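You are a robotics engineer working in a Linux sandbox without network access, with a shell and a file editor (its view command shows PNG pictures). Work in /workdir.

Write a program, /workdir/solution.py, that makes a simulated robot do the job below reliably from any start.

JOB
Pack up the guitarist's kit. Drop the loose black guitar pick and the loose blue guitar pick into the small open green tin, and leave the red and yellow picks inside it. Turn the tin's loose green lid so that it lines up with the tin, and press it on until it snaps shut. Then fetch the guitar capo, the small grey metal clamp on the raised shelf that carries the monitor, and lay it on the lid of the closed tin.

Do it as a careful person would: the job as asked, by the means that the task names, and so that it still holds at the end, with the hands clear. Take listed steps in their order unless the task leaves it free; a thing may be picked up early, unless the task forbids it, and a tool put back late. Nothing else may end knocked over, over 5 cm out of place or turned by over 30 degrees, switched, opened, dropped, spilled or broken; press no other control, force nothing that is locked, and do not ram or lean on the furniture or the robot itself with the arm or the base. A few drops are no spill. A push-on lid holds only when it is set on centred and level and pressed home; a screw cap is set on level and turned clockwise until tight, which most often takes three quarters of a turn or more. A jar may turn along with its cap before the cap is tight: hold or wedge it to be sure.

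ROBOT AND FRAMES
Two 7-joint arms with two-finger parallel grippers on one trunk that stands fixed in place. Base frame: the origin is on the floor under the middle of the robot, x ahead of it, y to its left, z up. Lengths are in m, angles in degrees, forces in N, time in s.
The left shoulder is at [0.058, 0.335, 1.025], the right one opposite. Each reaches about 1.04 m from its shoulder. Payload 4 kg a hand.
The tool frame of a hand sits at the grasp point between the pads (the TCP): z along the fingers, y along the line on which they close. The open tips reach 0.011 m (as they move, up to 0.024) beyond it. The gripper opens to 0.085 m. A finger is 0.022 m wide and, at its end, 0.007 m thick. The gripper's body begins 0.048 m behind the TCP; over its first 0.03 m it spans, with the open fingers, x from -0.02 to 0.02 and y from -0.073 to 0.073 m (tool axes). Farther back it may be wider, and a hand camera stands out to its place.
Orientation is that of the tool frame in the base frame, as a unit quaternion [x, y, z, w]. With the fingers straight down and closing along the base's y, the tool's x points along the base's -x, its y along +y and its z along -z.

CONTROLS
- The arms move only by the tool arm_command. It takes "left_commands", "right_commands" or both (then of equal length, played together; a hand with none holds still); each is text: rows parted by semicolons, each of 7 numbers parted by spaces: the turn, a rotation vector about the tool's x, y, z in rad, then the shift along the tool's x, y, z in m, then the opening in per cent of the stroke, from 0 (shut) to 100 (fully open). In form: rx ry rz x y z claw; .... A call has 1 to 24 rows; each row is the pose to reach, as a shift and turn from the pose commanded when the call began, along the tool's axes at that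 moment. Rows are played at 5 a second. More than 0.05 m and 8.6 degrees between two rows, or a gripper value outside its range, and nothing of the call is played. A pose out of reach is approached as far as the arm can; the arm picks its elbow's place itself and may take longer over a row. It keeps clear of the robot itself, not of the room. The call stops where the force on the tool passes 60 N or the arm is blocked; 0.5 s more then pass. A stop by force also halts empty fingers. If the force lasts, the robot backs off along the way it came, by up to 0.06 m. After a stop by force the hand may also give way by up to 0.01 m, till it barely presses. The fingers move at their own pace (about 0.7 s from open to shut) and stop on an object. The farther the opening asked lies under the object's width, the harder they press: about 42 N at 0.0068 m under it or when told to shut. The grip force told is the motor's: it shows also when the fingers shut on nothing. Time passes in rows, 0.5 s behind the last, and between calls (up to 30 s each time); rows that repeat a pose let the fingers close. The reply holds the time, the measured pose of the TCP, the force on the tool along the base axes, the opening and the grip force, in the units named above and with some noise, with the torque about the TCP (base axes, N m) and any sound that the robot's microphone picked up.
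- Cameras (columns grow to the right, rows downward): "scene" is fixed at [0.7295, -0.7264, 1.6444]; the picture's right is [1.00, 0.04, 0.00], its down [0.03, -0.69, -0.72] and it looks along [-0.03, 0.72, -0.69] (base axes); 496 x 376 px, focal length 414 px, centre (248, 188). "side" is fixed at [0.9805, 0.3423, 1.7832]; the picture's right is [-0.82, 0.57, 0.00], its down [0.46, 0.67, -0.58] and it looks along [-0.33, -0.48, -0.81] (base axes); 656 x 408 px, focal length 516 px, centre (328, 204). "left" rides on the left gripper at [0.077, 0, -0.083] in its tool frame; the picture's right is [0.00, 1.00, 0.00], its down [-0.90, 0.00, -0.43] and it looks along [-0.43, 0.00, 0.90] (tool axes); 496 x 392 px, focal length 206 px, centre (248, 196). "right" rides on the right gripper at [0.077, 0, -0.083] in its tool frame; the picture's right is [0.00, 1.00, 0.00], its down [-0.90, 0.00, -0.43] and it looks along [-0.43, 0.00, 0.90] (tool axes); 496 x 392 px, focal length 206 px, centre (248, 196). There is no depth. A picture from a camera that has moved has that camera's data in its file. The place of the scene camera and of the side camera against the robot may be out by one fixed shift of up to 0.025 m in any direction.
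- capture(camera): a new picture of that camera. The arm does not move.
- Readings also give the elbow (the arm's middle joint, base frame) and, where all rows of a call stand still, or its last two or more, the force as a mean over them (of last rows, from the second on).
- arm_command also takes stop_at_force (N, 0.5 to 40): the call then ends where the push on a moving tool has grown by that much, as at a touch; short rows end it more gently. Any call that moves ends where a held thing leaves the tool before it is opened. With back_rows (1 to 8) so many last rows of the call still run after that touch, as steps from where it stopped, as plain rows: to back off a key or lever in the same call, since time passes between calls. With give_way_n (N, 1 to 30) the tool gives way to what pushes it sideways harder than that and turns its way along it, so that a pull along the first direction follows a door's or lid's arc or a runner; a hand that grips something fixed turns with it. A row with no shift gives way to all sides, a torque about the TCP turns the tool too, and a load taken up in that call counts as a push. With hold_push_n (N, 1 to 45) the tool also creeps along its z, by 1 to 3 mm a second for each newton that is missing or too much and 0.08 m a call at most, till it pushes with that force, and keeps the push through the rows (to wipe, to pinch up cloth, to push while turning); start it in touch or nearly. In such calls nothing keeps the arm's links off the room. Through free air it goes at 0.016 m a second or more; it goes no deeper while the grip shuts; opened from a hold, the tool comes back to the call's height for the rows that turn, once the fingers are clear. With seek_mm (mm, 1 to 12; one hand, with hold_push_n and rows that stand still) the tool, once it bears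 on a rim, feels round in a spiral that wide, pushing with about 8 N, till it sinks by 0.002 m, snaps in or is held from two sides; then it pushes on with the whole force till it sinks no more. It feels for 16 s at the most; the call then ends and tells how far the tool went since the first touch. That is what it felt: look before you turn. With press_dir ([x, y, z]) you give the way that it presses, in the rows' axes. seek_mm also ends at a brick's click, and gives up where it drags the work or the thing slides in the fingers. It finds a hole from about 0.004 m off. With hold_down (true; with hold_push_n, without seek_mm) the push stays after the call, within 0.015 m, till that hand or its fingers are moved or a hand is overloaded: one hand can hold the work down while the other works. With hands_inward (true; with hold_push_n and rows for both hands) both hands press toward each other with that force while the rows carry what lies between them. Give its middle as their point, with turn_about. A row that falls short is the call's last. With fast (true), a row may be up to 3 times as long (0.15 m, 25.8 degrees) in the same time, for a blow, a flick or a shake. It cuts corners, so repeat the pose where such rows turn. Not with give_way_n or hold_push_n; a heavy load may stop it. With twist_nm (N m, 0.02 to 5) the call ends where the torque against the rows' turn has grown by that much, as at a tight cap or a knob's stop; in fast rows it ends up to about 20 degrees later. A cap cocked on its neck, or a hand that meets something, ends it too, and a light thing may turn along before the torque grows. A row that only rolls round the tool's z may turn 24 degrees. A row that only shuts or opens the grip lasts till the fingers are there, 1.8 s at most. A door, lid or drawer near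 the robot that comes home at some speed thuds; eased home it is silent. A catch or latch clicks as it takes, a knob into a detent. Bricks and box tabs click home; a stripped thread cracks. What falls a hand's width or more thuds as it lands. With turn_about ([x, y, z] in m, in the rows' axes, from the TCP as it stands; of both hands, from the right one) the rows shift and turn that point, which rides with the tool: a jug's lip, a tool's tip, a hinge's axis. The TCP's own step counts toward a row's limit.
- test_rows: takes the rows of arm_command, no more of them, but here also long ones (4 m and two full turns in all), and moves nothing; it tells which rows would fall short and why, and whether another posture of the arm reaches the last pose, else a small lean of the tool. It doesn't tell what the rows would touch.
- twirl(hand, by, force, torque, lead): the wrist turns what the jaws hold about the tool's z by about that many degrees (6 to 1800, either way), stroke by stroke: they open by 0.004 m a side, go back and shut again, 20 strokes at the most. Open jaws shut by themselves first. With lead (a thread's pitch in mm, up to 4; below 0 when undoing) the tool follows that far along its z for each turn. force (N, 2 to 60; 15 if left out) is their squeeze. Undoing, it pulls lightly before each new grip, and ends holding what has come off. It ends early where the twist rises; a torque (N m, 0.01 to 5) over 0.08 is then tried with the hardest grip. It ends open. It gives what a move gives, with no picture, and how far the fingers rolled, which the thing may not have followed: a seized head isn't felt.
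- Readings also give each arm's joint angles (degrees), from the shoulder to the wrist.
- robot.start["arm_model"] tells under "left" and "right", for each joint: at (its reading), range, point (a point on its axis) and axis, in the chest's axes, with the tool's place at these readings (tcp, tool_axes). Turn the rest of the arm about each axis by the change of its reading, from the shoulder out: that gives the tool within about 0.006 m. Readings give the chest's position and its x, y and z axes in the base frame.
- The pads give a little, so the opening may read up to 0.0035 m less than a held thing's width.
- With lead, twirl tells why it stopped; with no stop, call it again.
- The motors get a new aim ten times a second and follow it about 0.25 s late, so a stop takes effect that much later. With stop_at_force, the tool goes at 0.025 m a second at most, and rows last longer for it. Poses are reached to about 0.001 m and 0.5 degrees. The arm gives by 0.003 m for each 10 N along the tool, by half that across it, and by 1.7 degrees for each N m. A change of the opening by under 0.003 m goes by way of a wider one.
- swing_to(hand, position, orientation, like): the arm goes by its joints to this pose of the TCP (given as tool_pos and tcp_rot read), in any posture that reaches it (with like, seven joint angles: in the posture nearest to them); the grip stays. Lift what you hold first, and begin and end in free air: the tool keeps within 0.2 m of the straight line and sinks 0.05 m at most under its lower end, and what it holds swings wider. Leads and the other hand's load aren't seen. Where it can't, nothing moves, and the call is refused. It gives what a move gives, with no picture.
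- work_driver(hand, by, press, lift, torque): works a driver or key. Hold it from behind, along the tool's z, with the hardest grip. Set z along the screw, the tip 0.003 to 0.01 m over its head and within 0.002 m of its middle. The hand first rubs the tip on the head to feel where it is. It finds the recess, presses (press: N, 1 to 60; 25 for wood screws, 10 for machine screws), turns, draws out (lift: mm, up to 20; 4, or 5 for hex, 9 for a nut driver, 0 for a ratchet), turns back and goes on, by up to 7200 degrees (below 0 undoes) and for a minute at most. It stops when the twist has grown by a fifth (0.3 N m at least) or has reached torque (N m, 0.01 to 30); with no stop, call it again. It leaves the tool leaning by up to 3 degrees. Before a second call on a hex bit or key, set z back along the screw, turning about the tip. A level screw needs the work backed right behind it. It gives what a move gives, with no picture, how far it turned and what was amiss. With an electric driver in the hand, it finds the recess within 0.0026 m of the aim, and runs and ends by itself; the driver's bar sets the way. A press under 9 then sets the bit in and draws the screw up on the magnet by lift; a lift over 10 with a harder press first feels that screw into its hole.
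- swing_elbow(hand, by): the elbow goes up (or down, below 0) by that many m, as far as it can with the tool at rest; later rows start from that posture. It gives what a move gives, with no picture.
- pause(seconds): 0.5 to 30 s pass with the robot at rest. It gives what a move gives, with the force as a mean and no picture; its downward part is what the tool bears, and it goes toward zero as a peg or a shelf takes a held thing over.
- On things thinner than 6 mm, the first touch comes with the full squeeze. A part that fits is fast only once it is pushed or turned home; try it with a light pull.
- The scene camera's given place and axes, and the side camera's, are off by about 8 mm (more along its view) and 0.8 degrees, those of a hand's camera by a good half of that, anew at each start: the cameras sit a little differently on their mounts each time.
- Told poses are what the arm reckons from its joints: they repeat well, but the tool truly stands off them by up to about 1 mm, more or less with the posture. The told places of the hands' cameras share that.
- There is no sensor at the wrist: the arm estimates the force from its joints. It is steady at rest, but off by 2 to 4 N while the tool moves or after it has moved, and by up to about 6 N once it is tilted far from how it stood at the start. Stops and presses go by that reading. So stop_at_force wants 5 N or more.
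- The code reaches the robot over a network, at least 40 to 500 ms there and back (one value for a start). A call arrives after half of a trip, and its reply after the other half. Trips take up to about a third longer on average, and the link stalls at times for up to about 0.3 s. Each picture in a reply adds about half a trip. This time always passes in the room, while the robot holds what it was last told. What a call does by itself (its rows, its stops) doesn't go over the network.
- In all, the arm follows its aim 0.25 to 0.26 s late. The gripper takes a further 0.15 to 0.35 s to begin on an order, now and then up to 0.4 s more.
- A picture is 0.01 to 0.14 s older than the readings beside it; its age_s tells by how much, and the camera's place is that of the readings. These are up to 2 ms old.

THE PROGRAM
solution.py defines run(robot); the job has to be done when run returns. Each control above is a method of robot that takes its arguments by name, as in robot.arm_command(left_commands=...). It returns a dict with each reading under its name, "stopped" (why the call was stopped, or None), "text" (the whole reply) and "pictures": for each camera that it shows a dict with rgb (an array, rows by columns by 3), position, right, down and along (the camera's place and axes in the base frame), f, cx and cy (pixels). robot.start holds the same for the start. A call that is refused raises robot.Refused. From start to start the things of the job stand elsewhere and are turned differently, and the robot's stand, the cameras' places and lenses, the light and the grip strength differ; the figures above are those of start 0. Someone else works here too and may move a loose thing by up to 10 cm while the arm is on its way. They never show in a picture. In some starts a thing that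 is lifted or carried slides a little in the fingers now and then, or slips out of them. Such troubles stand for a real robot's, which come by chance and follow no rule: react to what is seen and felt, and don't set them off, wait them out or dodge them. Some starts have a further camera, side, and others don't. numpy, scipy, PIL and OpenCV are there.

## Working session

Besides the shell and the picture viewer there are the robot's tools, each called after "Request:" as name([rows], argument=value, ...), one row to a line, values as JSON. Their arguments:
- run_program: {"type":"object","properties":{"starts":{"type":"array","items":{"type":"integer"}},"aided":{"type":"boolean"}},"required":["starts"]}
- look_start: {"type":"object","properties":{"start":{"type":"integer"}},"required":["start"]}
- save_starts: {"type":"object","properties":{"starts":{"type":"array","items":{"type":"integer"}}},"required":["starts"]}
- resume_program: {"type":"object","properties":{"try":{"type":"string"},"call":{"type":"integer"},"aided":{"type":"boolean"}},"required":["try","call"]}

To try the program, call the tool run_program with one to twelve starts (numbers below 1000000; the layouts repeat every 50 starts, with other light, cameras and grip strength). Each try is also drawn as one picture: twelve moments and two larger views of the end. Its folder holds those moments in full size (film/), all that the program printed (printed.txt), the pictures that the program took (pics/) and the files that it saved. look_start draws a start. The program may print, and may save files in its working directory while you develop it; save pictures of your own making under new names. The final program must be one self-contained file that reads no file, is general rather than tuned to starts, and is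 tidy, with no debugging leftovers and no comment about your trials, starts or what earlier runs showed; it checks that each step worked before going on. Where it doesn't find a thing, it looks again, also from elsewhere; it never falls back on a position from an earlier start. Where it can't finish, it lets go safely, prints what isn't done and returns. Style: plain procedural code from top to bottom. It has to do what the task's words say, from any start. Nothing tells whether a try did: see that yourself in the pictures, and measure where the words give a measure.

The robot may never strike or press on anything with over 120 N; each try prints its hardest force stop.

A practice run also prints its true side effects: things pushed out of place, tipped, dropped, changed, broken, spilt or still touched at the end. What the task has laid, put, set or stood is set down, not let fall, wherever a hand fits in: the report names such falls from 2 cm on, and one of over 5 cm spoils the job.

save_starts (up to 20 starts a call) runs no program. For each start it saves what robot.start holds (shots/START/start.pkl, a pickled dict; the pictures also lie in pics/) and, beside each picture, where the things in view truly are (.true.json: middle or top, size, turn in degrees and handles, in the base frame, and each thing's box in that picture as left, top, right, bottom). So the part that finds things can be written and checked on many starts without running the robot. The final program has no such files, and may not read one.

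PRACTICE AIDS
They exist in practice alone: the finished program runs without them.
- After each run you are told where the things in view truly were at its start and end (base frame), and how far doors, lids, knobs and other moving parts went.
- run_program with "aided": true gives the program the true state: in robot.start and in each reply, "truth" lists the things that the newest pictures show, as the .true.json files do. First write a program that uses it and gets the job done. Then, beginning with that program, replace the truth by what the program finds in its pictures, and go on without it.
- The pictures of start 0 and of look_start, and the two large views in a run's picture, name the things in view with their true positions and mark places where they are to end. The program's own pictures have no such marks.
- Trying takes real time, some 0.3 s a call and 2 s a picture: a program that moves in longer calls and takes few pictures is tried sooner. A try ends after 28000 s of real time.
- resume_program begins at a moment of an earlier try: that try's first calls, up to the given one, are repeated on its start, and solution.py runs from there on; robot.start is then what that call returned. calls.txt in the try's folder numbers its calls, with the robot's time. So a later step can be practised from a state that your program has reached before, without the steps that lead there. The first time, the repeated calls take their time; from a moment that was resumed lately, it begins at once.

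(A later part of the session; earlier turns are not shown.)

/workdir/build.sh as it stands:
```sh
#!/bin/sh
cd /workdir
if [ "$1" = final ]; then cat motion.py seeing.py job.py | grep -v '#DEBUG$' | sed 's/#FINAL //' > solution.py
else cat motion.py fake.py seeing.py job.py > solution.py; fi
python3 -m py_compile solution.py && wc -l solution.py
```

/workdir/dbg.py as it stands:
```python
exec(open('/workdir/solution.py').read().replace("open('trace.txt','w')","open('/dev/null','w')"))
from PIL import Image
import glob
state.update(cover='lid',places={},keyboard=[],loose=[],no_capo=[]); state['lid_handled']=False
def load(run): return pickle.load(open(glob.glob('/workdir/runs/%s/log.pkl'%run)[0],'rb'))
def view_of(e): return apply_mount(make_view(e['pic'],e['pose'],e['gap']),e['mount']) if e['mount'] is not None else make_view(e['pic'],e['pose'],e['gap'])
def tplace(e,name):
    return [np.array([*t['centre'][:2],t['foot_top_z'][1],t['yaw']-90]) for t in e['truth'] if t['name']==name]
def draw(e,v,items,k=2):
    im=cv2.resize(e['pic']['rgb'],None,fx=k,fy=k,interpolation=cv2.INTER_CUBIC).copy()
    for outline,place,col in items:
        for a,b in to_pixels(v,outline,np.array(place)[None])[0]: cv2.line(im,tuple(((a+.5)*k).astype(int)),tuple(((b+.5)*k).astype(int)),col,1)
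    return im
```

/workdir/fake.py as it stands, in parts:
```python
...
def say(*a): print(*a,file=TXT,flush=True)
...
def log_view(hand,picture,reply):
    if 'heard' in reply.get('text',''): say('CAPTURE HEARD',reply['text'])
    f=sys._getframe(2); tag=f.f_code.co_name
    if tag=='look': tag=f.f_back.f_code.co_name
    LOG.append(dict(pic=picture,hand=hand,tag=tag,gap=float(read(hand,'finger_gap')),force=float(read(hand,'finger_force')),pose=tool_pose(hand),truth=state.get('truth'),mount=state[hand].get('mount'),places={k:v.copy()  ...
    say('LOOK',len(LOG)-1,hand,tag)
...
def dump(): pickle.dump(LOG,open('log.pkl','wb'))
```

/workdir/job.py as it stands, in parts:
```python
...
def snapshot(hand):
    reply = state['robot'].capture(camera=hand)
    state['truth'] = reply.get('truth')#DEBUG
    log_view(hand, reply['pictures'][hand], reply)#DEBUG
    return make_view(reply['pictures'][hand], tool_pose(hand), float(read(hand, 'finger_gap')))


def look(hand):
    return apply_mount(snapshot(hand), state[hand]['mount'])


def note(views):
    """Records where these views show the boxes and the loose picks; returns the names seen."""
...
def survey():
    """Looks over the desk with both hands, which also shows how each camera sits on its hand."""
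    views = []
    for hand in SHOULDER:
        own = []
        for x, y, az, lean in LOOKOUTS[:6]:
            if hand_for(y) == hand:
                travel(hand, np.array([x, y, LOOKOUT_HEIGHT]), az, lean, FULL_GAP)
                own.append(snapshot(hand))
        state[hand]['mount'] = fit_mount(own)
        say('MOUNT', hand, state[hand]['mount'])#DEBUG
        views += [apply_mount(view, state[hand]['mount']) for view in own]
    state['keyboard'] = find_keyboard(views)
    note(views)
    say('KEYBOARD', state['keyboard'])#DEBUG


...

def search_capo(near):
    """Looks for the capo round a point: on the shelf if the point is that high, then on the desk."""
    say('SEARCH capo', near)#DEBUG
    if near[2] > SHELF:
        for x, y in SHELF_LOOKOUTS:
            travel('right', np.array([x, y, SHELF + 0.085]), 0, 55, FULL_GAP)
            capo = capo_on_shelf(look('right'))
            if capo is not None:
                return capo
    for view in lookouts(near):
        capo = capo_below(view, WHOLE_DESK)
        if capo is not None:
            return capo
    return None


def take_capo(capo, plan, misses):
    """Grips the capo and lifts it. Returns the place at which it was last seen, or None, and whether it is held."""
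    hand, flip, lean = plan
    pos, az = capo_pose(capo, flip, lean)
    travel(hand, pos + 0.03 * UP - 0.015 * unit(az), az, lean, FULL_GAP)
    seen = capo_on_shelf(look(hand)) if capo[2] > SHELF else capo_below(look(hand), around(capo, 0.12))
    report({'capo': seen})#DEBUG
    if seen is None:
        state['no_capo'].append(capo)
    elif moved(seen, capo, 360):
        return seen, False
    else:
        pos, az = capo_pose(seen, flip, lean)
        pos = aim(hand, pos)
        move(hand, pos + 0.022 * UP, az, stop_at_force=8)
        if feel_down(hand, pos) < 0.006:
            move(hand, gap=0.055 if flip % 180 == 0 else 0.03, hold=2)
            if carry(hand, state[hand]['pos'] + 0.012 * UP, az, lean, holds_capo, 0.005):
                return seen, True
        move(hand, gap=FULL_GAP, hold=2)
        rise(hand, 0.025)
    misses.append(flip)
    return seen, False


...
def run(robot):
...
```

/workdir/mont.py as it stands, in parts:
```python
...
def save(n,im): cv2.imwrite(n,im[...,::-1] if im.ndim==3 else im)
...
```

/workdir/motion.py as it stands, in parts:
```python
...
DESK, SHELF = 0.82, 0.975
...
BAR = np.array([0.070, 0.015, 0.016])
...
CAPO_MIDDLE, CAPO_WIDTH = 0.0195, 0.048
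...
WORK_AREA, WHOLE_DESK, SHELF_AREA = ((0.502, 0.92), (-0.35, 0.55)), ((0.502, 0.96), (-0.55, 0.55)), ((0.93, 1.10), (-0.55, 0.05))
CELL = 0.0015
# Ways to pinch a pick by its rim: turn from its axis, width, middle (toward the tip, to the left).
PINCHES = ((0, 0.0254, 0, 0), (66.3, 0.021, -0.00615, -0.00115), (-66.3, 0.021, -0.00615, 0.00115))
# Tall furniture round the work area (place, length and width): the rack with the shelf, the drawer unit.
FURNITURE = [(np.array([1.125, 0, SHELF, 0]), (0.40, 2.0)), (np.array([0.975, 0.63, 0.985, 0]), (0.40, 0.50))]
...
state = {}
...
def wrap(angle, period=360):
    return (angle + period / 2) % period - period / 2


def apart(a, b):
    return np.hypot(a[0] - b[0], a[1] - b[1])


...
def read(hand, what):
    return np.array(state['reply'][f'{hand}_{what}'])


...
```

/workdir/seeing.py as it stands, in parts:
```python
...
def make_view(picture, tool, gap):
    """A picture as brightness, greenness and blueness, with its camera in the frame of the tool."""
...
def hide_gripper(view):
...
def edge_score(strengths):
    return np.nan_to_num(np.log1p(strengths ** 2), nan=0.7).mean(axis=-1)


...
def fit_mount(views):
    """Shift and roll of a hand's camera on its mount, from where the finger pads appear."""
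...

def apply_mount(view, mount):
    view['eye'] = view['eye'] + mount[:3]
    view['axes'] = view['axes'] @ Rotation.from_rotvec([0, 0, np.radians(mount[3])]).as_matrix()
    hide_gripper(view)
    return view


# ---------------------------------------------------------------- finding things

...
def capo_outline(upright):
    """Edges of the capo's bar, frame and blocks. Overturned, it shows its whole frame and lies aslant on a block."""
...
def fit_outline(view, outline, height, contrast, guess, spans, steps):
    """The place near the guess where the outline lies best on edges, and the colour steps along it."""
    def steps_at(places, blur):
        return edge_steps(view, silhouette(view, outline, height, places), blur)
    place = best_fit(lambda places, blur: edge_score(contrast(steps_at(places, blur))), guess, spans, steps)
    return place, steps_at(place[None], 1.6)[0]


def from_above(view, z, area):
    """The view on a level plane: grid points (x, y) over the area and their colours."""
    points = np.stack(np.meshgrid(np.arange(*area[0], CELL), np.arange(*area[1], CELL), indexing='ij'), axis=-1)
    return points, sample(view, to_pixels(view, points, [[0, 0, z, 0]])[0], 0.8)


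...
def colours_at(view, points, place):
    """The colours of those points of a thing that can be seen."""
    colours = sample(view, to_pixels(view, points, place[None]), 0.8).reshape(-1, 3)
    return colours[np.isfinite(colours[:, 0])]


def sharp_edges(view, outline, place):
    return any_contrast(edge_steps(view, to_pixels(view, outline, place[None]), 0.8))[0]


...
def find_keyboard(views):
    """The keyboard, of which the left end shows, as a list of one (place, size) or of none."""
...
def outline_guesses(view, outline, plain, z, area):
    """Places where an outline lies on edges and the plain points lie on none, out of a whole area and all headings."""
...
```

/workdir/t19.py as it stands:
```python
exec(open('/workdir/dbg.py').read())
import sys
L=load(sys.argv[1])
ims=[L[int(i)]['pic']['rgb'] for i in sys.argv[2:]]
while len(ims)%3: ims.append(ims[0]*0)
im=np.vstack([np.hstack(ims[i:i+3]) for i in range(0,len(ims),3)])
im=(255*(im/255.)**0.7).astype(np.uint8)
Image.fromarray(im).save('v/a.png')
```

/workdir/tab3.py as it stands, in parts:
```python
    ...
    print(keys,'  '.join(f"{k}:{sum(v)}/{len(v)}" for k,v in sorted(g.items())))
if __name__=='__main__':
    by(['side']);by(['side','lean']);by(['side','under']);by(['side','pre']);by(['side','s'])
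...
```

```bash
cd /workdir; python3 t19.py 049_start110 16 17 18; cat t23.py
```

```text
exec(open('/workdir/dbg.py').read())
import sys
L=load(sys.argv[1]); state['keyboard']=[]
for i in map(int,sys.argv[2:]):
    e=L[i]; view=view_of(e); t=[t for t in e['truth'] if t['name']=='guitar capo'][0]
    bar = np.array([(across - CAPO_MIDDLE, along) for across in (-0.003, 0, 0.003) for along in np.linspace(-0.028, 0.028, 29)])
    for z in (0.836,0.845):
        up=t['tilt']<90
        outline=capo_outline(up); out=[]
        lever = np.linspace((0.0165, 0, -0.006), (0.0125, 0.028, -0.006), 15) * ([1, 1, 1] if up else [1, -1, -1.2])
        for k,guess in enumerate(list(outline_guesses(view, outline, bar[29:58:2], z, around(t['centre'],0.12)))+[np.array([*t['centre'][:2],z,t['yaw']+(90 if up else -90)])]):
            place, _ = fit_outline(view, outline, 0, any_contrast, guess, (0.004, 0.004, 0, 4), (0.002, 0.002, 1, 2))
            c=colours_at(view,bar,place); l=colours_at(view,lever,place)
            if len(c)<40 or apart(place,t['centre'])>0.015: continue
            g=np.median(c,0); es=edge_score(np.minimum(sharp_edges(view, outline, place), 3))
            out.append((round(float(es),2),k,'r80 %.2f lever %.2f'%(np.percentile(abs(np.diff(c[:,0])),80),abs(np.diff(l[:,0])).mean()),(g-[np.median(view['image'][...,0]),0,0]).round(2).tolist(),place.round(3).tolist()))
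        print(i,z,sorted(out)[::-1][:2])
```

View /workdir/v/a.png

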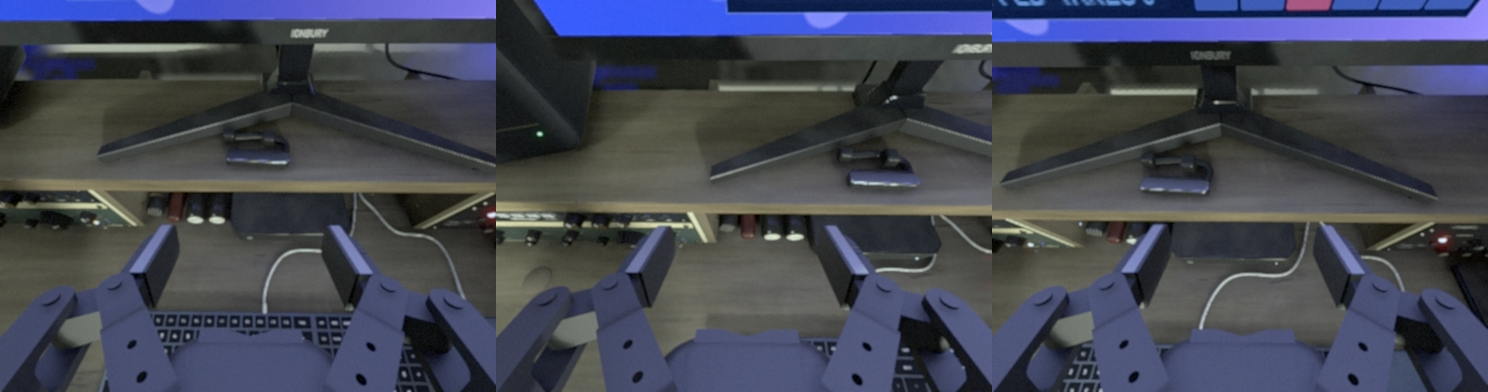

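```bash
cd /workdir; cat > t32.py <<'E'
exec(open('/workdir/dbg.py').read())
import sys,os
from multiprocessing import Pool
def stats(view,z,area,t):
    bar = np.array([(across - CAPO_MIDDLE, along) for across in (-0.003, 0, 0.003) for along in np.linspace(-0.028, 0.028, 29)])
    outline=capo_outline(True); out=[]
    lever = np.linspace((0.0165, 0, -0.006), (0.0125, 0.028, -0.006), 15)
    for k,guess in enumerate(outline_guesses(view, outline, bar[29:58:2], z, area)):
        place, _ = fit_outline(view, outline, 0, any_contrast, guess, (0.004, 0.004, 0, 4), (0.002, 0.002, 1, 2))
        c=colours_at(view,bar,place); l=colours_at(view,lever,place)
        if len(c)<40 or len(l)<4: continue
        g=np.median(c,0); es=edge_score(np.minimum(sharp_edges(view, outline, place), 3))
        true=apart(place,t['centre'])<0.008 and abs(wrap(place[3]-t['yaw']-90))<12
        out.append((true,float(es),np.percentile(abs(np.diff(c[:,0])),80),abs(np.diff(l[:,0])).mean(),*(g-[np.median(view['image'][...,0]),0,0]),k,*place))
    return out
def one(d):
    try: L=pickle.load(open(d+'/log.pkl','rb'))
    except Exception: return []
    res=[]
    for i,e in enumerate(L):
        if e['tag'] in('search_capo','take_capo') and e['pose'][0][2]>SHELF and e.get('truth') and e['mount'] is not None:
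            t=[t for t in e['truth'] if t['name']=='guitar capo']
            if not t or t[0]['centre'][2]<SHELF: continue
            res.append((os.path.basename(d),i,e['tag'],stats(view_of(e),SHELF+BAR[2],SHELF_AREA,t[0])))
    return res
if __name__=='__main__':
    ds=sorted(sum([glob.glob('/workdir/runs/%s'%p) for p in sys.argv[1:]],[]))
    with Pool(os.cpu_count()) as p: R=sum(p.map(one,ds),[])
    pickle.dump(R,open('shelf_stats.pkl','wb'))
    print(len(R))
E
nproc; time python3 t32.py '01[5-9]*' '02[0-4]*' '049*'; python3 - <<'E'
import pickle,numpy as np
np.set_printoptions(precision=2,suppress=True,linewidth=200)
R=pickle.load(open('/workdir/shelf_stats.pkl','rb'))
for d,i,tag,o in R:
    if '110' in d: print(d,i,tag,np.array(sorted(o)[::-1][:2]))
T=np.array([max(o) for d,i,tag,o in R if o and max(o)[0]])
print('missing',[(d,i,tag) for d,i,tag,o in R if not(o and max(o)[0])])
print(len(T)); print(np.percentile(T[:,1:8],[0,1,5,25,50,75,95,99,100],axis=0))
F=np.array([x for d,i,tag,o in R for x in o if not x[0]])
print(len(F)); print(np.percentile(F[:,1:8],[0,1,5,25,50,75,95,99,100],axis=0))
E
```

```text
2
99
049_start110 16 search_capo [[  1.     1.62   0.07   0.04  -0.06   0.1    0.38   0.     0.98  -0.31   0.99 354.88]
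 [  0.     1.4    0.06   0.04  -0.01   0.06  -0.     1.     0.97  -0.31   0.99  -4.25]]
049_start110 17 search_capo [[  1.     1.83   0.02   0.05   0.13   0.07   0.42   0.     0.99  -0.31   0.99  -4.62]
 [  0.     1.38   0.03   0.01   0.23   0.08   0.41   1.     0.95  -0.31   0.99 179.12]]
049_start110 18 search_capo [[  1.     1.71   0.03   0.03   0.27   0.11   0.4    0.     0.98  -0.31   0.99 357.69]
 [  0.     1.44   0.02   0.02   0.26   0.11   0.4    1.     0.95  -0.31   0.99 178.5 ]]
missing []
99
[[ 1.62  0.01  0.02 -0.26 -0.11  0.21  0.  ]
 [ 1.65  0.01  0.03 -0.25 -0.11  0.23  0.  ]
 [ 1.67  0.01  0.03 -0.22 -0.1   0.24  0.  ]
 [ 1.79  0.01  0.04 -0.14 -0.08  0.27  0.  ]
 [ 1.89  0.02  0.05  0.35 -0.06  0.33  0.  ]
 [ 1.95  0.03  0.06  0.93 -0.04  0.36  0.  ]
 [ 2.    0.05  0.07  0.96 -0.    0.39  0.  ]
 [ 2.02  0.07  0.08  0.97  0.1   0.42  0.  ]
 [ 2.03  0.07  0.09  0.98  0.11  0.43  0.  ]]
1018
[[ 0.59  0.    0.   -0.84 -0.23 -0.36  1.  ]
 [ 0.66  0.01  0.01 -0.81 -0.18 -0.31  1.  ]
 [ 0.74  0.01  0.01 -0.65 -0.16 -0.2   1.  ]
 [ 0.92  0.03  0.03 -0.26 -0.12 -0.17  3.  ]
 [ 1.05  0.04  0.05 -0.12 -0.1  -0.14  6.  ]
 [ 1.17  0.06  0.09  0.04 -0.07 -0.03  9.  ]
 [ 1.38  0.08  0.14  0.91 -0.03  0.36 14.  ]
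 [ 1.47  0.1   0.19  0.95  0.06  0.38 15.  ]
 [ 1.54  0.12  0.32  0.98  0.11  0.42 15.  ]]
real	0m18.355s
user	0m32.814s
sys	0m1.340s
```

```bash
cd /workdir; grep KEYB runs/049*/trace.txt | cut -c1-150; cat > t33.py <<'E'
exec(open('/workdir/dbg.py').read())
import sys,os
from multiprocessing import Pool
def one(d):
    try: L=pickle.load(open(d+'/log.pkl','rb'))
    except Exception: return None
    out={}
    for hand in ('left','right'):
        S=[e for e in L if e['tag']=='survey' and e['hand']==hand]
        M=[e['mount'] for e in L if e['hand']==hand and e['mount'] is not None]
        if len(S)<3: continue
        cs=[]
        for e in S[:3]:
            e=dict(e); e['mount']=M[0] if M else np.zeros(4)
            p,c=from_above(view_of(e),DESK,((0.52,0.9),(-0.05,0.32)))
            cs.append(c[np.isfinite(c[...,0])])
        out[hand]=np.median(np.concatenate(cs),axis=0)
    return os.path.basename(d),out
if __name__=='__main__':
    ds=sorted(sum([glob.glob('/workdir/runs/%s'%p) for p in sys.argv[1:]],[]))
    with Pool(2) as p: R=dict(r for r in p.map(one,ds) if r)
    pickle.dump(R,open('desk_stats.pkl','wb'))
    for hand in ('left','right'):
        A=np.array([o[hand] for o in R.values() if hand in o]); print(hand,len(A)); print(np.percentile(A,[0,5,25,50,75,95,100],axis=0))
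    print(R['049_start110'])
    S=pickle.load(open('shelf_stats.pkl','rb'))
    T=np.array([[*max(o)[5:7],*R[d]['right'][1:]] for d,i,tag,o in S if d in R and 'right' in R[d]])
    print(np.percentile(T[:,:2]-T[:,2:],[0,5,25,50,75,95,100],axis=0), T.std(0), (T[:,:2]-T[:,2:]).std(0))
E
python3 t33.py '01[5-9]*' '02[0-4]*' '049*'
```

```text
runs/049_start100/trace.txt:KEYBOARD [(array([ 0.7555, -0.324 ,  0.829 ,  0.    ]), (np.float64(0.11399999999999588), 0.44))]
runs/049_start101/trace.txt:KEYBOARD [(array([ 0.7547, -0.3255,  0.829 ,  0.    ]), (np.float64(0.11549999999999583), 0.44))]
runs/049_start102/trace.txt:KEYBOARD [(array([ 0.7562, -0.324 ,  0.829 ,  0.    ]), (np.float64(0.12149999999999561), 0.44))]
runs/049_start103/trace.txt:KEYBOARD [(array([ 0.7577, -0.375 ,  0.829 ,  0.    ]), (np.float64(0.11549999999999583), 0.44))]
runs/049_start105/trace.txt:KEYBOARD [(array([ 0.7585, -0.327 ,  0.829 ,  0.    ]), (np.float64(0.11699999999999577), 0.44))]
runs/049_start106/trace.txt:KEYBOARD [(array([ 0.7592, -0.3285,  0.829 ,  0.    ]), (np.float64(0.12149999999999561), 0.44))]
runs/049_start107/trace.txt:KEYBOARD [(array([ 0.757 , -0.2805,  0.829 ,  0.    ]), (np.float64(0.11999999999999567), 0.44))]
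runs/049_start108/trace.txt:KEYBOARD [(array([ 0.754 , -0.3735,  0.829 ,  0.    ]), (np.float64(0.11399999999999588), 0.44))]
runs/049_start109/trace.txt:KEYBOARD [(array([ 0.7562, -0.375 ,  0.829 ,  0.    ]), (np.float64(0.11549999999999583), 0.44))]
runs/049_start110/trace.txt:KEYBOARD []
runs/049_start111/trace.txt:KEYBOARD [(array([ 0.7562, -0.3255,  0.829 ,  0.    ]), (np.float64(0.11549999999999583), 0.44))]
runs/049_start112/trace.txt:KEYBOARD [(array([ 0.757 , -0.3255,  0.829 ,  0.    ]), (np.float64(0.11699999999999577), 0.44))]multiprocessing.pool.RemoteTraceback: 
"""
Traceback (most recent call last):
  File "/workdir/t33.py", line 10, in one
    M=[e['mount'] for e in L if e['hand']==hand and e['mount'] is not None]
                                                    ~^^^^^^^^^
KeyError: 'mount'
"""

The above exception was the direct cause of the following exception:

Traceback (most recent call last):
  File "/workdir/t33.py", line 21, in <module>
    with Pool(2) as p: R=dict(r for r in p.map(one,ds) if r)
                                         ~~~~~^^^^^^^^
KeyError: 'mount'
```

```bash
cd /workdir; sed -i "s/e\['mount'\] is not None\]/e.get('mount') is not None]/" t33.py; python3 t33.py '01[5-9]*' '02[0-4]*' '049*'; ls shots | tr '\n' ' '; du -sh shots runs; df -h /workdir | tail -1
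```

```text
left 65
[[ 3.8959 -0.2546 -0.3132]
 [ 4.0494 -0.1855 -0.2999]
 [ 4.1372 -0.1573 -0.2799]
 [ 4.1664 -0.1454 -0.269 ]
 [ 4.2087 -0.1254 -0.2513]
 [ 4.2915 -0.1045 -0.243 ]
 [ 4.3057 -0.0785 -0.2113]]
right 57
[[ 4.054  -0.1938 -0.3229]
 [ 4.0661 -0.1899 -0.3128]
 [ 4.1346 -0.1621 -0.3001]
 [ 4.1955 -0.1466 -0.2826]
 [ 4.2429 -0.1368 -0.2657]
 [ 4.3292 -0.0975 -0.2504]
 [ 4.3418  0.0024 -0.1767]]
{'left': array([ 3.8959, -0.1478, -0.2519], dtype=float32), 'right': array([ 4.1567,  0.0024, -0.1767], dtype=float32)}
[[0.0678 0.5141]
 [0.0729 0.5416]
 [0.0814 0.5546]
 [0.0876 0.612 ]
 [0.0896 0.6408]
 [0.0922 0.6578]
 [0.1061 0.661 ]] [0.0378 0.0514 0.0362 0.0294] [0.0065 0.0454]
0 1 10 11 12 13 14 15 16 17 18 19 2 20 21 22 23 24 25 26 27 28 29 3 30 31 32 33 34 35 36 37 38 39 4 5 6 7 8 9 150M	shots
3.0G	runs
/dev/vda        252G  4.6G   77G   6% /
```

Request:
save_starts(starts=[150,151,152,153,154,155,156,157,158,159,160,161,162,163,164,165,166,167,168,169])

```text
shots/150: start.pkl, pics/000_scene.true.json, pics/000_right.true.json, pics/000_left.true.json, pics/000_side.true.json
shots/151: start.pkl, pics/000_scene.true.json, pics/000_right.true.json, pics/000_left.true.json, pics/000_side.true.json
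shots/152: start.pkl, pics/000_scene.true.json, pics/000_right.true.json, pics/000_left.true.json, pics/000_side.true.json
shots/153: start.pkl, pics/000_scene.true.json, pics/000_right.true.json, pics/000_left.true.json, pics/000_side.true.json
shots/154: start.pkl, pics/000_scene.true.json, pics/000_right.true.json, pics/000_left.true.json, pics/000_side.true.json
shots/155: start.pkl, pics/000_scene.true.json, pics/000_right.true.json, pics/000_left.true.json, pics/000_side.true.json
shots/156: start.pkl, pics/000_scene.true.json, pics/000_right.true.json, pics/000_left.true.json, pics/000_side.true.json
shots/157: start.pkl, pics/000_scene.true.json, pics/000_right.true.json, pics/000_left.true.json, pics/000_side.true.json
shots/158: start.pkl, pics/000_scene.true.json, pics/000_right.true.json, pics/000_left.true.json, pics/000_side.true.json
shots/159: start.pkl, pics/000_scene.true.json, pics/000_right.true.json, pics/000_left.true.json, pics/000_side.true.json
shots/160: start.pkl, pics/000_scene.true.json, pics/000_right.true.json, pics/000_left.true.json, pics/000_side.true.json
shots/161: start.pkl, pics/000_scene.true.json, pics/000_right.true.json, pics/000_left.true.json, pics/000_side.true.json
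shots/162: start.pkl, pics/000_scene.true.json, pics/000_right.true.json, pics/000_left.true.json, pics/000_side.true.json
shots/163: start.pkl, pics/000_scene.true.json, pics/000_right.true.json, pics/000_left.true.json, pics/000_side.true.json
shots/164: start.pkl, pics/000_scene.true.json, pics/000_right.true.json, pics/000_left.true.json, pics/000_side.true.json
shots/165: start.pkl, pics/000_scene.true.json, pics/000_right.true.json, pics/000_left.true.json, pics/000_side.true.json
shots/166: start.pkl, pics/000_scene.true.json, pics/000_right.true.json, pics/000_left.true.json, pics/000_side.true.json
shots/167: start.pkl, pics/000_scene.true.json, pics/000_right.true.json, pics/000_left.true.json, pics/000_side.true.json
shots/168: start.pkl, pics/000_scene.true.json, pics/000_right.true.json, pics/000_left.true.json, pics/000_side.true.json
shots/169: start.pkl, pics/000_scene.true.json, pics/000_right.true.json, pics/000_left.true.json, pics/000_side.true.json
```

```bash
cd /workdir; python3 - <<'E'
s=open('motion.py').read()
s=s.replace("""CELL = 0.0015
""","""CELL = 0.0015
# The desk's wood in white light: greenness and blueness.
WOOD = (-0.146, -0.276)
""")
open('motion.py','w').write(s)
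s=open('seeing.py').read()
old=s[s.index("def apply_mount("):s.index("# ---------------------------------------------------------------- finding things")]
new='''def fit_cast(views):
    """The colour cast of a hand's camera, from the wood of the desk."""
    colours = np.concatenate([from_above(view, DESK, ((0.52, 0.9), (-0.05, 0.32)))[1] for view in views])
    return np.float32([0, *(np.nanmedian(colours[..., 1:], axis=(0, 1)) - WOOD)])


def corrected(view, mount, cast):
    """The view as a camera without these faults would give it, with the gripper left out."""
    turn = Rotation.from_rotvec([0, 0, np.radians(mount[3])]).as_matrix()
    view = dict(view, eye=view['eye'] + mount[:3], axes=view['axes'] @ turn, image=view['image'] - cast)
    hide_gripper(view)
    return view


'''
s=s.replace(old,new)
open('seeing.py','w').write(s)
s=open('job.py').read()
s=s.replace("return apply_mount(snapshot(hand), state[hand]['mount'])","return corrected(snapshot(hand), state[hand]['mount'], state[hand]['cast'])")
s=s.replace("""        state[hand]['mount'] = fit_mount(own)
        say('MOUNT', hand, state[hand]['mount'])#DEBUG
        views += [apply_mount(view, state[hand]['mount']) for view in own]
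""","""        mount = fit_mount(own)
        cast = fit_cast([corrected(view, mount, 0) for view in own])
        state[hand].update(mount=mount, cast=cast)
        say('MOUNT', hand, mount, cast)#DEBUG
        views += [corrected(view, mount, cast) for view in own]
""")
s=s.replace("which also shows how each camera sits on its hand.","which also shows how each camera sits on its hand and how it tints.")
open('job.py','w').write(s)
s=open('fake.py').read()
s=s.replace("mount=state[hand].get('mount'),","mount=state[hand].get('mount'),cast=state[hand].get('cast'),")
open('fake.py','w').write(s)
s=open('dbg.py').read()
s=s.replace("def load(run): return pickle.load(open(glob.glob('/workdir/runs/%s/log.pkl'%run)[0],'rb'))",
'''def load(run):
    L=pickle.load(open(glob.glob('/workdir/runs/%s/log.pkl'%run.split('/')[-1])[0],'rb'))
    for hand in ('left','right'):
        S=[e for e in L if e['tag']=='survey' and e['hand']==hand][:3]
        M=[e['mount'] for e in L if e['hand']==hand and e.get('mount') is not None]
        if not S: continue
        own=[make_view(e['pic'],e['pose'],e['gap']) for e in S]
        m=M[0] if M else fit_mount(own); c=fit_cast([corrected(v,m,0) for v in own])
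        for e in L:
            if e['hand']==hand: e['mount']=m; e['cast']=c
    return L''')
s=s.replace("def view_of(e): return apply_mount(make_view(e['pic'],e['pose'],e['gap']),e['mount']) if e['mount'] is not None else make_view(e['pic'],e['pose'],e['gap'])",
"def view_of(e): return corrected(make_view(e['pic'],e['pose'],e['gap']),e['mount'],e['cast'] if e.get('cast') is not None else 0)")
open('dbg.py','w').write(s)
E
./build.sh
```

```text
1289 solution.py
```

Request:
save_starts(starts=[170,171,172,173,174,175,176,177,178,179,180,181,182,183,184,185,186,187,188,189])

```text
shots/170: start.pkl, pics/000_scene.true.json, pics/000_right.true.json, pics/000_left.true.json, pics/000_side.true.json
shots/171: start.pkl, pics/000_scene.true.json, pics/000_right.true.json, pics/000_left.true.json, pics/000_side.true.json
shots/172: start.pkl, pics/000_scene.true.json, pics/000_right.true.json, pics/000_left.true.json, pics/000_side.true.json
shots/173: start.pkl, pics/000_scene.true.json, pics/000_right.true.json, pics/000_left.true.json, pics/000_side.true.json
shots/174: start.pkl, pics/000_scene.true.json, pics/000_right.true.json, pics/000_left.true.json, pics/000_side.true.json
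shots/175: start.pkl, pics/000_scene.true.json, pics/000_right.true.json, pics/000_left.true.json, pics/000_side.true.json
shots/176: start.pkl, pics/000_scene.true.json, pics/000_right.true.json, pics/000_left.true.json, pics/000_side.true.json
shots/177: start.pkl, pics/000_scene.true.json, pics/000_right.true.json, pics/000_left.true.json, pics/000_side.true.json
shots/178: start.pkl, pics/000_scene.true.json, pics/000_right.true.json, pics/000_left.true.json, pics/000_side.true.json
shots/179: start.pkl, pics/000_scene.true.json, pics/000_right.true.json, pics/000_left.true.json, pics/000_side.true.json
shots/180: start.pkl, pics/000_scene.true.json, pics/000_right.true.json, pics/000_left.true.json, pics/000_side.true.json
shots/181: start.pkl, pics/000_scene.true.json, pics/000_right.true.json, pics/000_left.true.json, pics/000_side.true.json
shots/182: start.pkl, pics/000_scene.true.json, pics/000_right.true.json, pics/000_left.true.json, pics/000_side.true.json
shots/183: start.pkl, pics/000_scene.true.json, pics/000_right.true.json, pics/000_left.true.json, pics/000_side.true.json
shots/184: start.pkl, pics/000_scene.true.json, pics/000_right.true.json, pics/000_left.true.json, pics/000_side.true.json
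shots/185: start.pkl, pics/000_scene.true.json, pics/000_right.true.json, pics/000_left.true.json, pics/000_side.true.json
shots/186: start.pkl, pics/000_scene.true.json, pics/000_right.true.json, pics/000_left.true.json, pics/000_side.true.json
shots/187: start.pkl, pics/000_scene.true.json, pics/000_right.true.json, pics/000_left.true.json, pics/000_side.true.json
shots/188: start.pkl, pics/000_scene.true.json, pics/000_right.true.json, pics/000_left.true.json, pics/000_side.true.json
shots/189: start.pkl, pics/000_scene.true.json, pics/000_right.true.json, pics/000_left.true.json, pics/000_side.true.json
```

Request:
save_starts(starts=[200,201,202,203,204,205,206,207,208,209,210,211,212,213,214,215,216,217,218,219])

```text
shots/200: start.pkl, pics/000_scene.true.json, pics/000_right.true.json, pics/000_left.true.json, pics/000_side.true.json
shots/201: start.pkl, pics/000_scene.true.json, pics/000_right.true.json, pics/000_left.true.json, pics/000_side.true.json
shots/202: start.pkl, pics/000_scene.true.json, pics/000_right.true.json, pics/000_left.true.json, pics/000_side.true.json
shots/203: start.pkl, pics/000_scene.true.json, pics/000_right.true.json, pics/000_left.true.json, pics/000_side.true.json
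shots/204: start.pkl, pics/000_scene.true.json, pics/000_right.true.json, pics/000_left.true.json, pics/000_side.true.json
shots/205: start.pkl, pics/000_scene.true.json, pics/000_right.true.json, pics/000_left.true.json, pics/000_side.true.json
shots/206: start.pkl, pics/000_scene.true.json, pics/000_right.true.json, pics/000_left.true.json, pics/000_side.true.json
shots/207: start.pkl, pics/000_scene.true.json, pics/000_right.true.json, pics/000_left.true.json, pics/000_side.true.json
shots/208: start.pkl, pics/000_scene.true.json, pics/000_right.true.json, pics/000_left.true.json, pics/000_side.true.json
shots/209: start.pkl, pics/000_scene.true.json, pics/000_right.true.json, pics/000_left.true.json, pics/000_side.true.json
shots/210: start.pkl, pics/000_scene.true.json, pics/000_right.true.json, pics/000_left.true.json, pics/000_side.true.json
shots/211: start.pkl, pics/000_scene.true.json, pics/000_right.true.json, pics/000_left.true.json, pics/000_side.true.json
shots/212: start.pkl, pics/000_scene.true.json, pics/000_right.true.json, pics/000_left.true.json, pics/000_side.true.json
shots/213: start.pkl, pics/000_scene.true.json, pics/000_right.true.json, pics/000_left.true.json, pics/000_side.true.json
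shots/214: start.pkl, pics/000_scene.true.json, pics/000_right.true.json, pics/000_left.true.json, pics/000_side.true.json
shots/215: start.pkl, pics/000_scene.true.json, pics/000_right.true.json, pics/000_left.true.json, pics/000_side.true.json
shots/216: start.pkl, pics/000_scene.true.json, pics/000_right.true.json, pics/000_left.true.json, pics/000_side.true.json
shots/217: start.pkl, pics/000_scene.true.json, pics/000_right.true.json, pics/000_left.true.json, pics/000_side.true.json
shots/218: start.pkl, pics/000_scene.true.json, pics/000_right.true.json, pics/000_left.true.json, pics/000_side.true.json
shots/219: start.pkl, pics/000_scene.true.json, pics/000_right.true.json, pics/000_left.true.json, pics/000_side.true.json
```

Request:
save_starts(starts=[220,221,222,223,224,225,226,227,228,229,230,231,232,233,234,235,236,237,238,239])

```text
shots/220: start.pkl, pics/000_scene.true.json, pics/000_right.true.json, pics/000_left.true.json, pics/000_side.true.json
shots/221: start.pkl, pics/000_scene.true.json, pics/000_right.true.json, pics/000_left.true.json, pics/000_side.true.json
shots/222: start.pkl, pics/000_scene.true.json, pics/000_right.true.json, pics/000_left.true.json, pics/000_side.true.json
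shots/223: start.pkl, pics/000_scene.true.json, pics/000_right.true.json, pics/000_left.true.json, pics/000_side.true.json
shots/224: start.pkl, pics/000_scene.true.json, pics/000_right.true.json, pics/000_left.true.json, pics/000_side.true.json
shots/225: start.pkl, pics/000_scene.true.json, pics/000_right.true.json, pics/000_left.true.json, pics/000_side.true.json
shots/226: start.pkl, pics/000_scene.true.json, pics/000_right.true.json, pics/000_left.true.json, pics/000_side.true.json
shots/227: start.pkl, pics/000_scene.true.json, pics/000_right.true.json, pics/000_left.true.json, pics/000_side.true.json
shots/228: start.pkl, pics/000_scene.true.json, pics/000_right.true.json, pics/000_left.true.json, pics/000_side.true.json
shots/229: start.pkl, pics/000_scene.true.json, pics/000_right.true.json, pics/000_left.true.json, pics/000_side.true.json
shots/230: start.pkl, pics/000_scene.true.json, pics/000_right.true.json, pics/000_left.true.json, pics/000_side.true.json
shots/231: start.pkl, pics/000_scene.true.json, pics/000_right.true.json, pics/000_left.true.json, pics/000_side.true.json
shots/232: start.pkl, pics/000_scene.true.json, pics/000_right.true.json, pics/000_left.true.json, pics/000_side.true.json
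shots/233: start.pkl, pics/000_scene.true.json, pics/000_right.true.json, pics/000_left.true.json, pics/000_side.true.json
shots/234: start.pkl, pics/000_scene.true.json, pics/000_right.true.json, pics/000_left.true.json, pics/000_side.true.json
shots/235: start.pkl, pics/000_scene.true.json, pics/000_right.true.json, pics/000_left.true.json, pics/000_side.true.json
shots/236: start.pkl, pics/000_scene.true.json, pics/000_right.true.json, pics/000_left.true.json, pics/000_side.true.json
shots/237: start.pkl, pics/000_scene.true.json, pics/000_right.true.json, pics/000_left.true.json, pics/000_side.true.json
shots/238: start.pkl, pics/000_scene.true.json, pics/000_right.true.json, pics/000_left.true.json, pics/000_side.true.json
shots/239: start.pkl, pics/000_scene.true.json, pics/000_right.true.json, pics/000_left.true.json, pics/000_side.true.json
```

Request:
save_starts(starts=[110,113,114,115,116,117,118,119,120,121,122,123,124,125,126,127,128,129,130,131])

```text
shots/110: start.pkl, pics/000_scene.true.json, pics/000_right.true.json, pics/000_left.true.json, pics/000_side.true.json
shots/113: start.pkl, pics/000_scene.true.json, pics/000_right.true.json, pics/000_left.true.json, pics/000_side.true.json
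shots/114: start.pkl, pics/000_scene.true.json, pics/000_right.true.json, pics/000_left.true.json, pics/000_side.true.json
shots/115: start.pkl, pics/000_scene.true.json, pics/000_right.true.json, pics/000_left.true.json, pics/000_side.true.json
shots/116: start.pkl, pics/000_scene.true.json, pics/000_right.true.json, pics/000_left.true.json, pics/000_side.true.json
shots/117: start.pkl, pics/000_scene.true.json, pics/000_right.true.json, pics/000_left.true.json, pics/000_side.true.json
shots/118: start.pkl, pics/000_scene.true.json, pics/000_right.true.json, pics/000_left.true.json, pics/000_side.true.json
shots/119: start.pkl, pics/000_scene.true.json, pics/000_right.true.json, pics/000_left.true.json, pics/000_side.true.json
shots/120: start.pkl, pics/000_scene.true.json, pics/000_right.true.json, pics/000_left.true.json, pics/000_side.true.json
shots/121: start.pkl, pics/000_scene.true.json, pics/000_right.true.json, pics/000_left.true.json, pics/000_side.true.json
shots/122: start.pkl, pics/000_scene.true.json, pics/000_right.true.json, pics/000_left.true.json, pics/000_side.true.json
shots/123: start.pkl, pics/000_scene.true.json, pics/000_right.true.json, pics/000_left.true.json, pics/000_side.true.json
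shots/124: start.pkl, pics/000_scene.true.json, pics/000_right.true.json, pics/000_left.true.json, pics/000_side.true.json
shots/125: start.pkl, pics/000_scene.true.json, pics/000_right.true.json, pics/000_left.true.json, pics/000_side.true.json
shots/126: start.pkl, pics/000_scene.true.json, pics/000_right.true.json, pics/000_left.true.json, pics/000_side.true.json
shots/127: start.pkl, pics/000_scene.true.json, pics/000_right.true.json, pics/000_left.true.json, pics/000_side.true.json
shots/128: start.pkl, pics/000_scene.true.json, pics/000_right.true.json, pics/000_left.true.json, pics/000_side.true.json
shots/129: start.pkl, pics/000_scene.true.json, pics/000_right.true.json, pics/000_left.true.json, pics/000_side.true.json
shots/130: start.pkl, pics/000_scene.true.json, pics/000_right.true.json, pics/000_left.true.json, pics/000_side.true.json
shots/131: start.pkl, pics/000_scene.true.json, pics/000_right.true.json, pics/000_left.true.json, pics/000_side.true.json
```

```bash
cd /workdir; cat > t34.py <<'E'
import pickle,glob,numpy as np,cv2
from PIL import Image
np.set_printoptions(precision=3,suppress=True,linewidth=200)
rows=[];ims={}
for d in glob.glob('shots/*'):
    s=pickle.load(open(d+'/start.pkl','rb')); n=int(d.split('/')[1])
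    for h in ('left','right'):
        p=s['pictures'][h]; rgb=p['rgb']; ims[n,h]=rgb
        L=np.log(rgb.astype(np.float32)+8); g=L.mean(2)
        top=L[:230]; 
        gray=cv2.cvtColor(rgb,cv2.COLOR_RGB2GRAY).astype(np.float32)
        body=L[350:390,200:296]
        hp=lambda a,s:a-cv2.GaussianBlur(a,(0,0),s)
        noise=hp(g,1.5)[350:385,215:280].std()
        sharp=np.percentile(abs(hp(g,0.8)),99.5)/np.percentile(abs(hp(g,3)),99.5)
        rows.append((n,h=='right',p['f'],np.median(top.mean(2)),np.median(top[...,1]-top[...,0]),np.median(top[...,2]-top[...,1]),np.median(body.mean(2)),np.median(body[...,1]-body[...,0]),np.median(body[...,2]-body[...,1]),noise,sharp))
R=np.array(rows); pickle.dump(R,open('cams.pkl','wb'))
print(len(R)); print(np.percentile(R[:,2:],[0,2,10,50,90,98,100],axis=0))
for k,name in enumerate('f bright g b body bg bb noise sharp'.split()):
    o=np.argsort(R[:,2+k]); f=lambda i:'%d%s %.3f'%(R[i,0],'lr'[int(R[i,1])],R[i,2+k])
    print(name,'LOW',[f(i) for i in o[:4]],'HIGH',[f(i) for i in o[-4:]])
print(R[R[:,0]==110])
E
python3 t34.py
```

```text
280
[[205.6     3.692  -0.241  -0.288   2.916  -0.288  -0.357   0.006   0.258]
 [205.6     4.076  -0.169  -0.266   2.991  -0.165  -0.325   0.008   0.284]
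 [205.6     4.153  -0.145  -0.257   3.173  -0.13   -0.252   0.017   0.318]
 [205.6     4.28   -0.112  -0.225   4.254  -0.087  -0.187   0.105   0.428]
 [205.6     4.394  -0.082  -0.199   4.529  -0.053  -0.154   0.291   0.59 ]
 [205.6     4.456  -0.054  -0.175   4.64   -0.02   -0.126   0.375   0.649]
 [205.6     4.619   0.034  -0.123   4.77    0.063  -0.079   0.48    0.677]]
f LOW ['219l 205.600', '219r 205.600', '3l 205.600', '3r 205.600'] HIGH ['34l 205.600', '34r 205.600', '153l 205.600', '153r 205.600']
bright LOW ['36r 3.692', '30r 3.909', '110l 3.956', '26r 4.018'] HIGH ['33r 4.480', '237l 4.501', '12r 4.560', '150r 4.619']
g LOW ['175r -0.241', '206l -0.211', '12l -0.190', '221r -0.172'] HIGH ['128l -0.019', '151l -0.017', '126l -0.012', '110r 0.034']
b LOW ['206l -0.288', '227l -0.274', '18r -0.269', '217l -0.267'] HIGH ['184l -0.169', '121r -0.163', '128l -0.158', '110r -0.123']
body LOW ['126r 2.916', '163r 2.958', '233r 2.973', '231r 2.974'] HIGH ['238r 4.647', '161r 4.694', '127r 4.704', '184r 4.770']
bg LOW ['175r -0.288', '156l -0.186', '206l -0.179', '187r -0.179'] HIGH ['151l 0.021', '126l 0.025', '128l 0.026', '110r 0.063']
bb LOW ['227l -0.357', '26l -0.354', '202l -0.343', '39l -0.336'] HIGH ['223l -0.116', '184l -0.105', '128l -0.098', '110r -0.079']
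noise LOW ['229r 0.006', '15r 0.007', '34l 0.008', '230l 0.008'] HIGH ['229l 0.405', '222l 0.409', '224l 0.412', '110l 0.480']
sharp LOW ['110r 0.258', '175l 0.262', '210r 0.271', '119r 0.277'] HIGH ['30l 0.659', '1r 0.666', '175r 0.668', '7r 0.677']
[[110.      0.    205.6     3.956  -0.12   -0.214   3.807  -0.084  -0.195   0.48    0.599]
 [110.      1.    205.6     4.198   0.034  -0.123   4.507   0.063  -0.079   0.008   0.258]]
```

```bash
cd /workdir; python3 - <<'E'
import pickle,numpy as np
from PIL import Image
ims=[pickle.load(open('shots/%d/start.pkl'%n,'rb'))['pictures'][h]['rgb'] for n,h in ((36,'right'),(150,'right'),(110,'left'),(175,'right'),(210,'right'),(224,'left'))]
Image.fromarray(np.vstack([np.hstack(ims[:3]),np.hstack(ims[3:])])).save('v/a.png')
E
```

```text
(no output)
```

View /workdir/v/a.png

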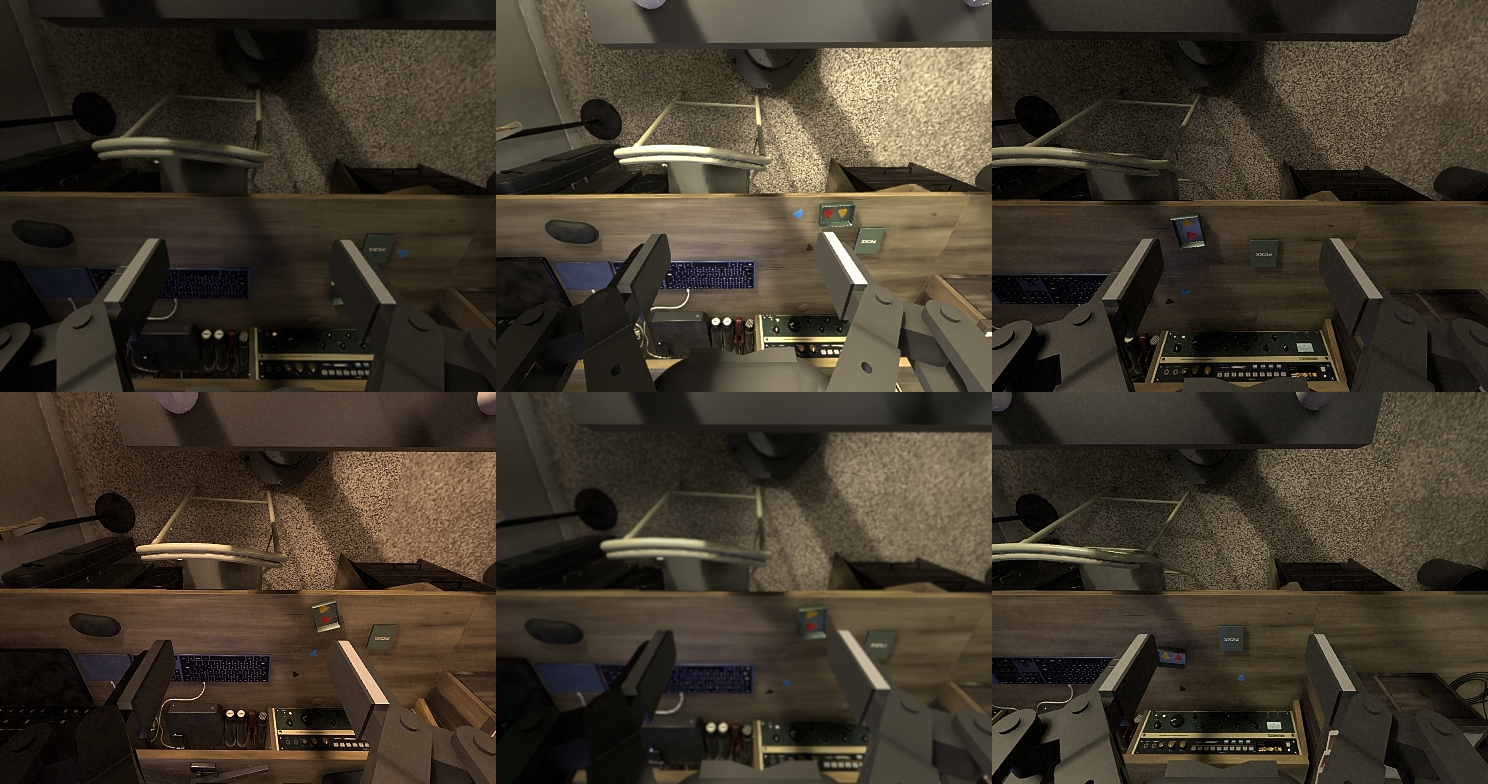

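```bash
cd /workdir; cat > t35.py <<'E'
exec(open('/workdir/dbg.py').read())
import sys,os
from multiprocessing import Pool
def one(d):
    try: L=load(d)
    except Exception as x: return (os.path.basename(d),'noload')
    S=[e for e in L if e['tag']=='survey'][:6]
    if len(S)<6: return (os.path.basename(d),'short')
    out=[]
    for use in (0,1):
        state.update(cover='lid',places={},keyboard=[],loose=['black','blue'],lid_handled=False,truth=None)
        views=[view_of(dict(e,cast=e['cast']*use)) for e in S]
        state['keyboard']=find_keyboard(views); note(views)
        T=[t for e in S for t in e['truth'] or []]
        bad=[]
        if not state['keyboard']: bad.append('nokb')
        for n,tn in (('tin','pick tin'),('lid','tin lid'),('black','guitar pick'),('blue','guitar pick')):
            if n not in state['places']: bad.append('no '+n)
            elif T and min([apart(t['centre'],state['places'][n]) for t in T if t['name']==tn]+[1])>0.008: bad.append('off '+n)
        out.append(bad)
    return os.path.basename(d),out,[round(float(v),3) for v in (*state['keyboard'][0][0][:2],state['keyboard'][0][1][0])] if state['keyboard'] else None
if __name__=='__main__':
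    ds=sorted(sum([glob.glob('/workdir/runs/%s'%p) for p in sys.argv[1:]],[]))
    with Pool(2) as p: R=p.map(one,ds)
    for r in R:
        if len(r)==3 and (r[1][0] or r[1][1]): print(r)
    print(len(R),sum(len(r)==3 for r in R)); print(np.percentile([r[2][::2] for r in R if len(r)==3 and r[2]],[0,5,50,95,100],axis=0))
E
time python3 t35.py '01[7-9]*' '02[0-4]*' '049*'
```

```text
Still running in the background as job /tmp/bash_jobs.1000/9675f4744c87 (pid 9868).
```

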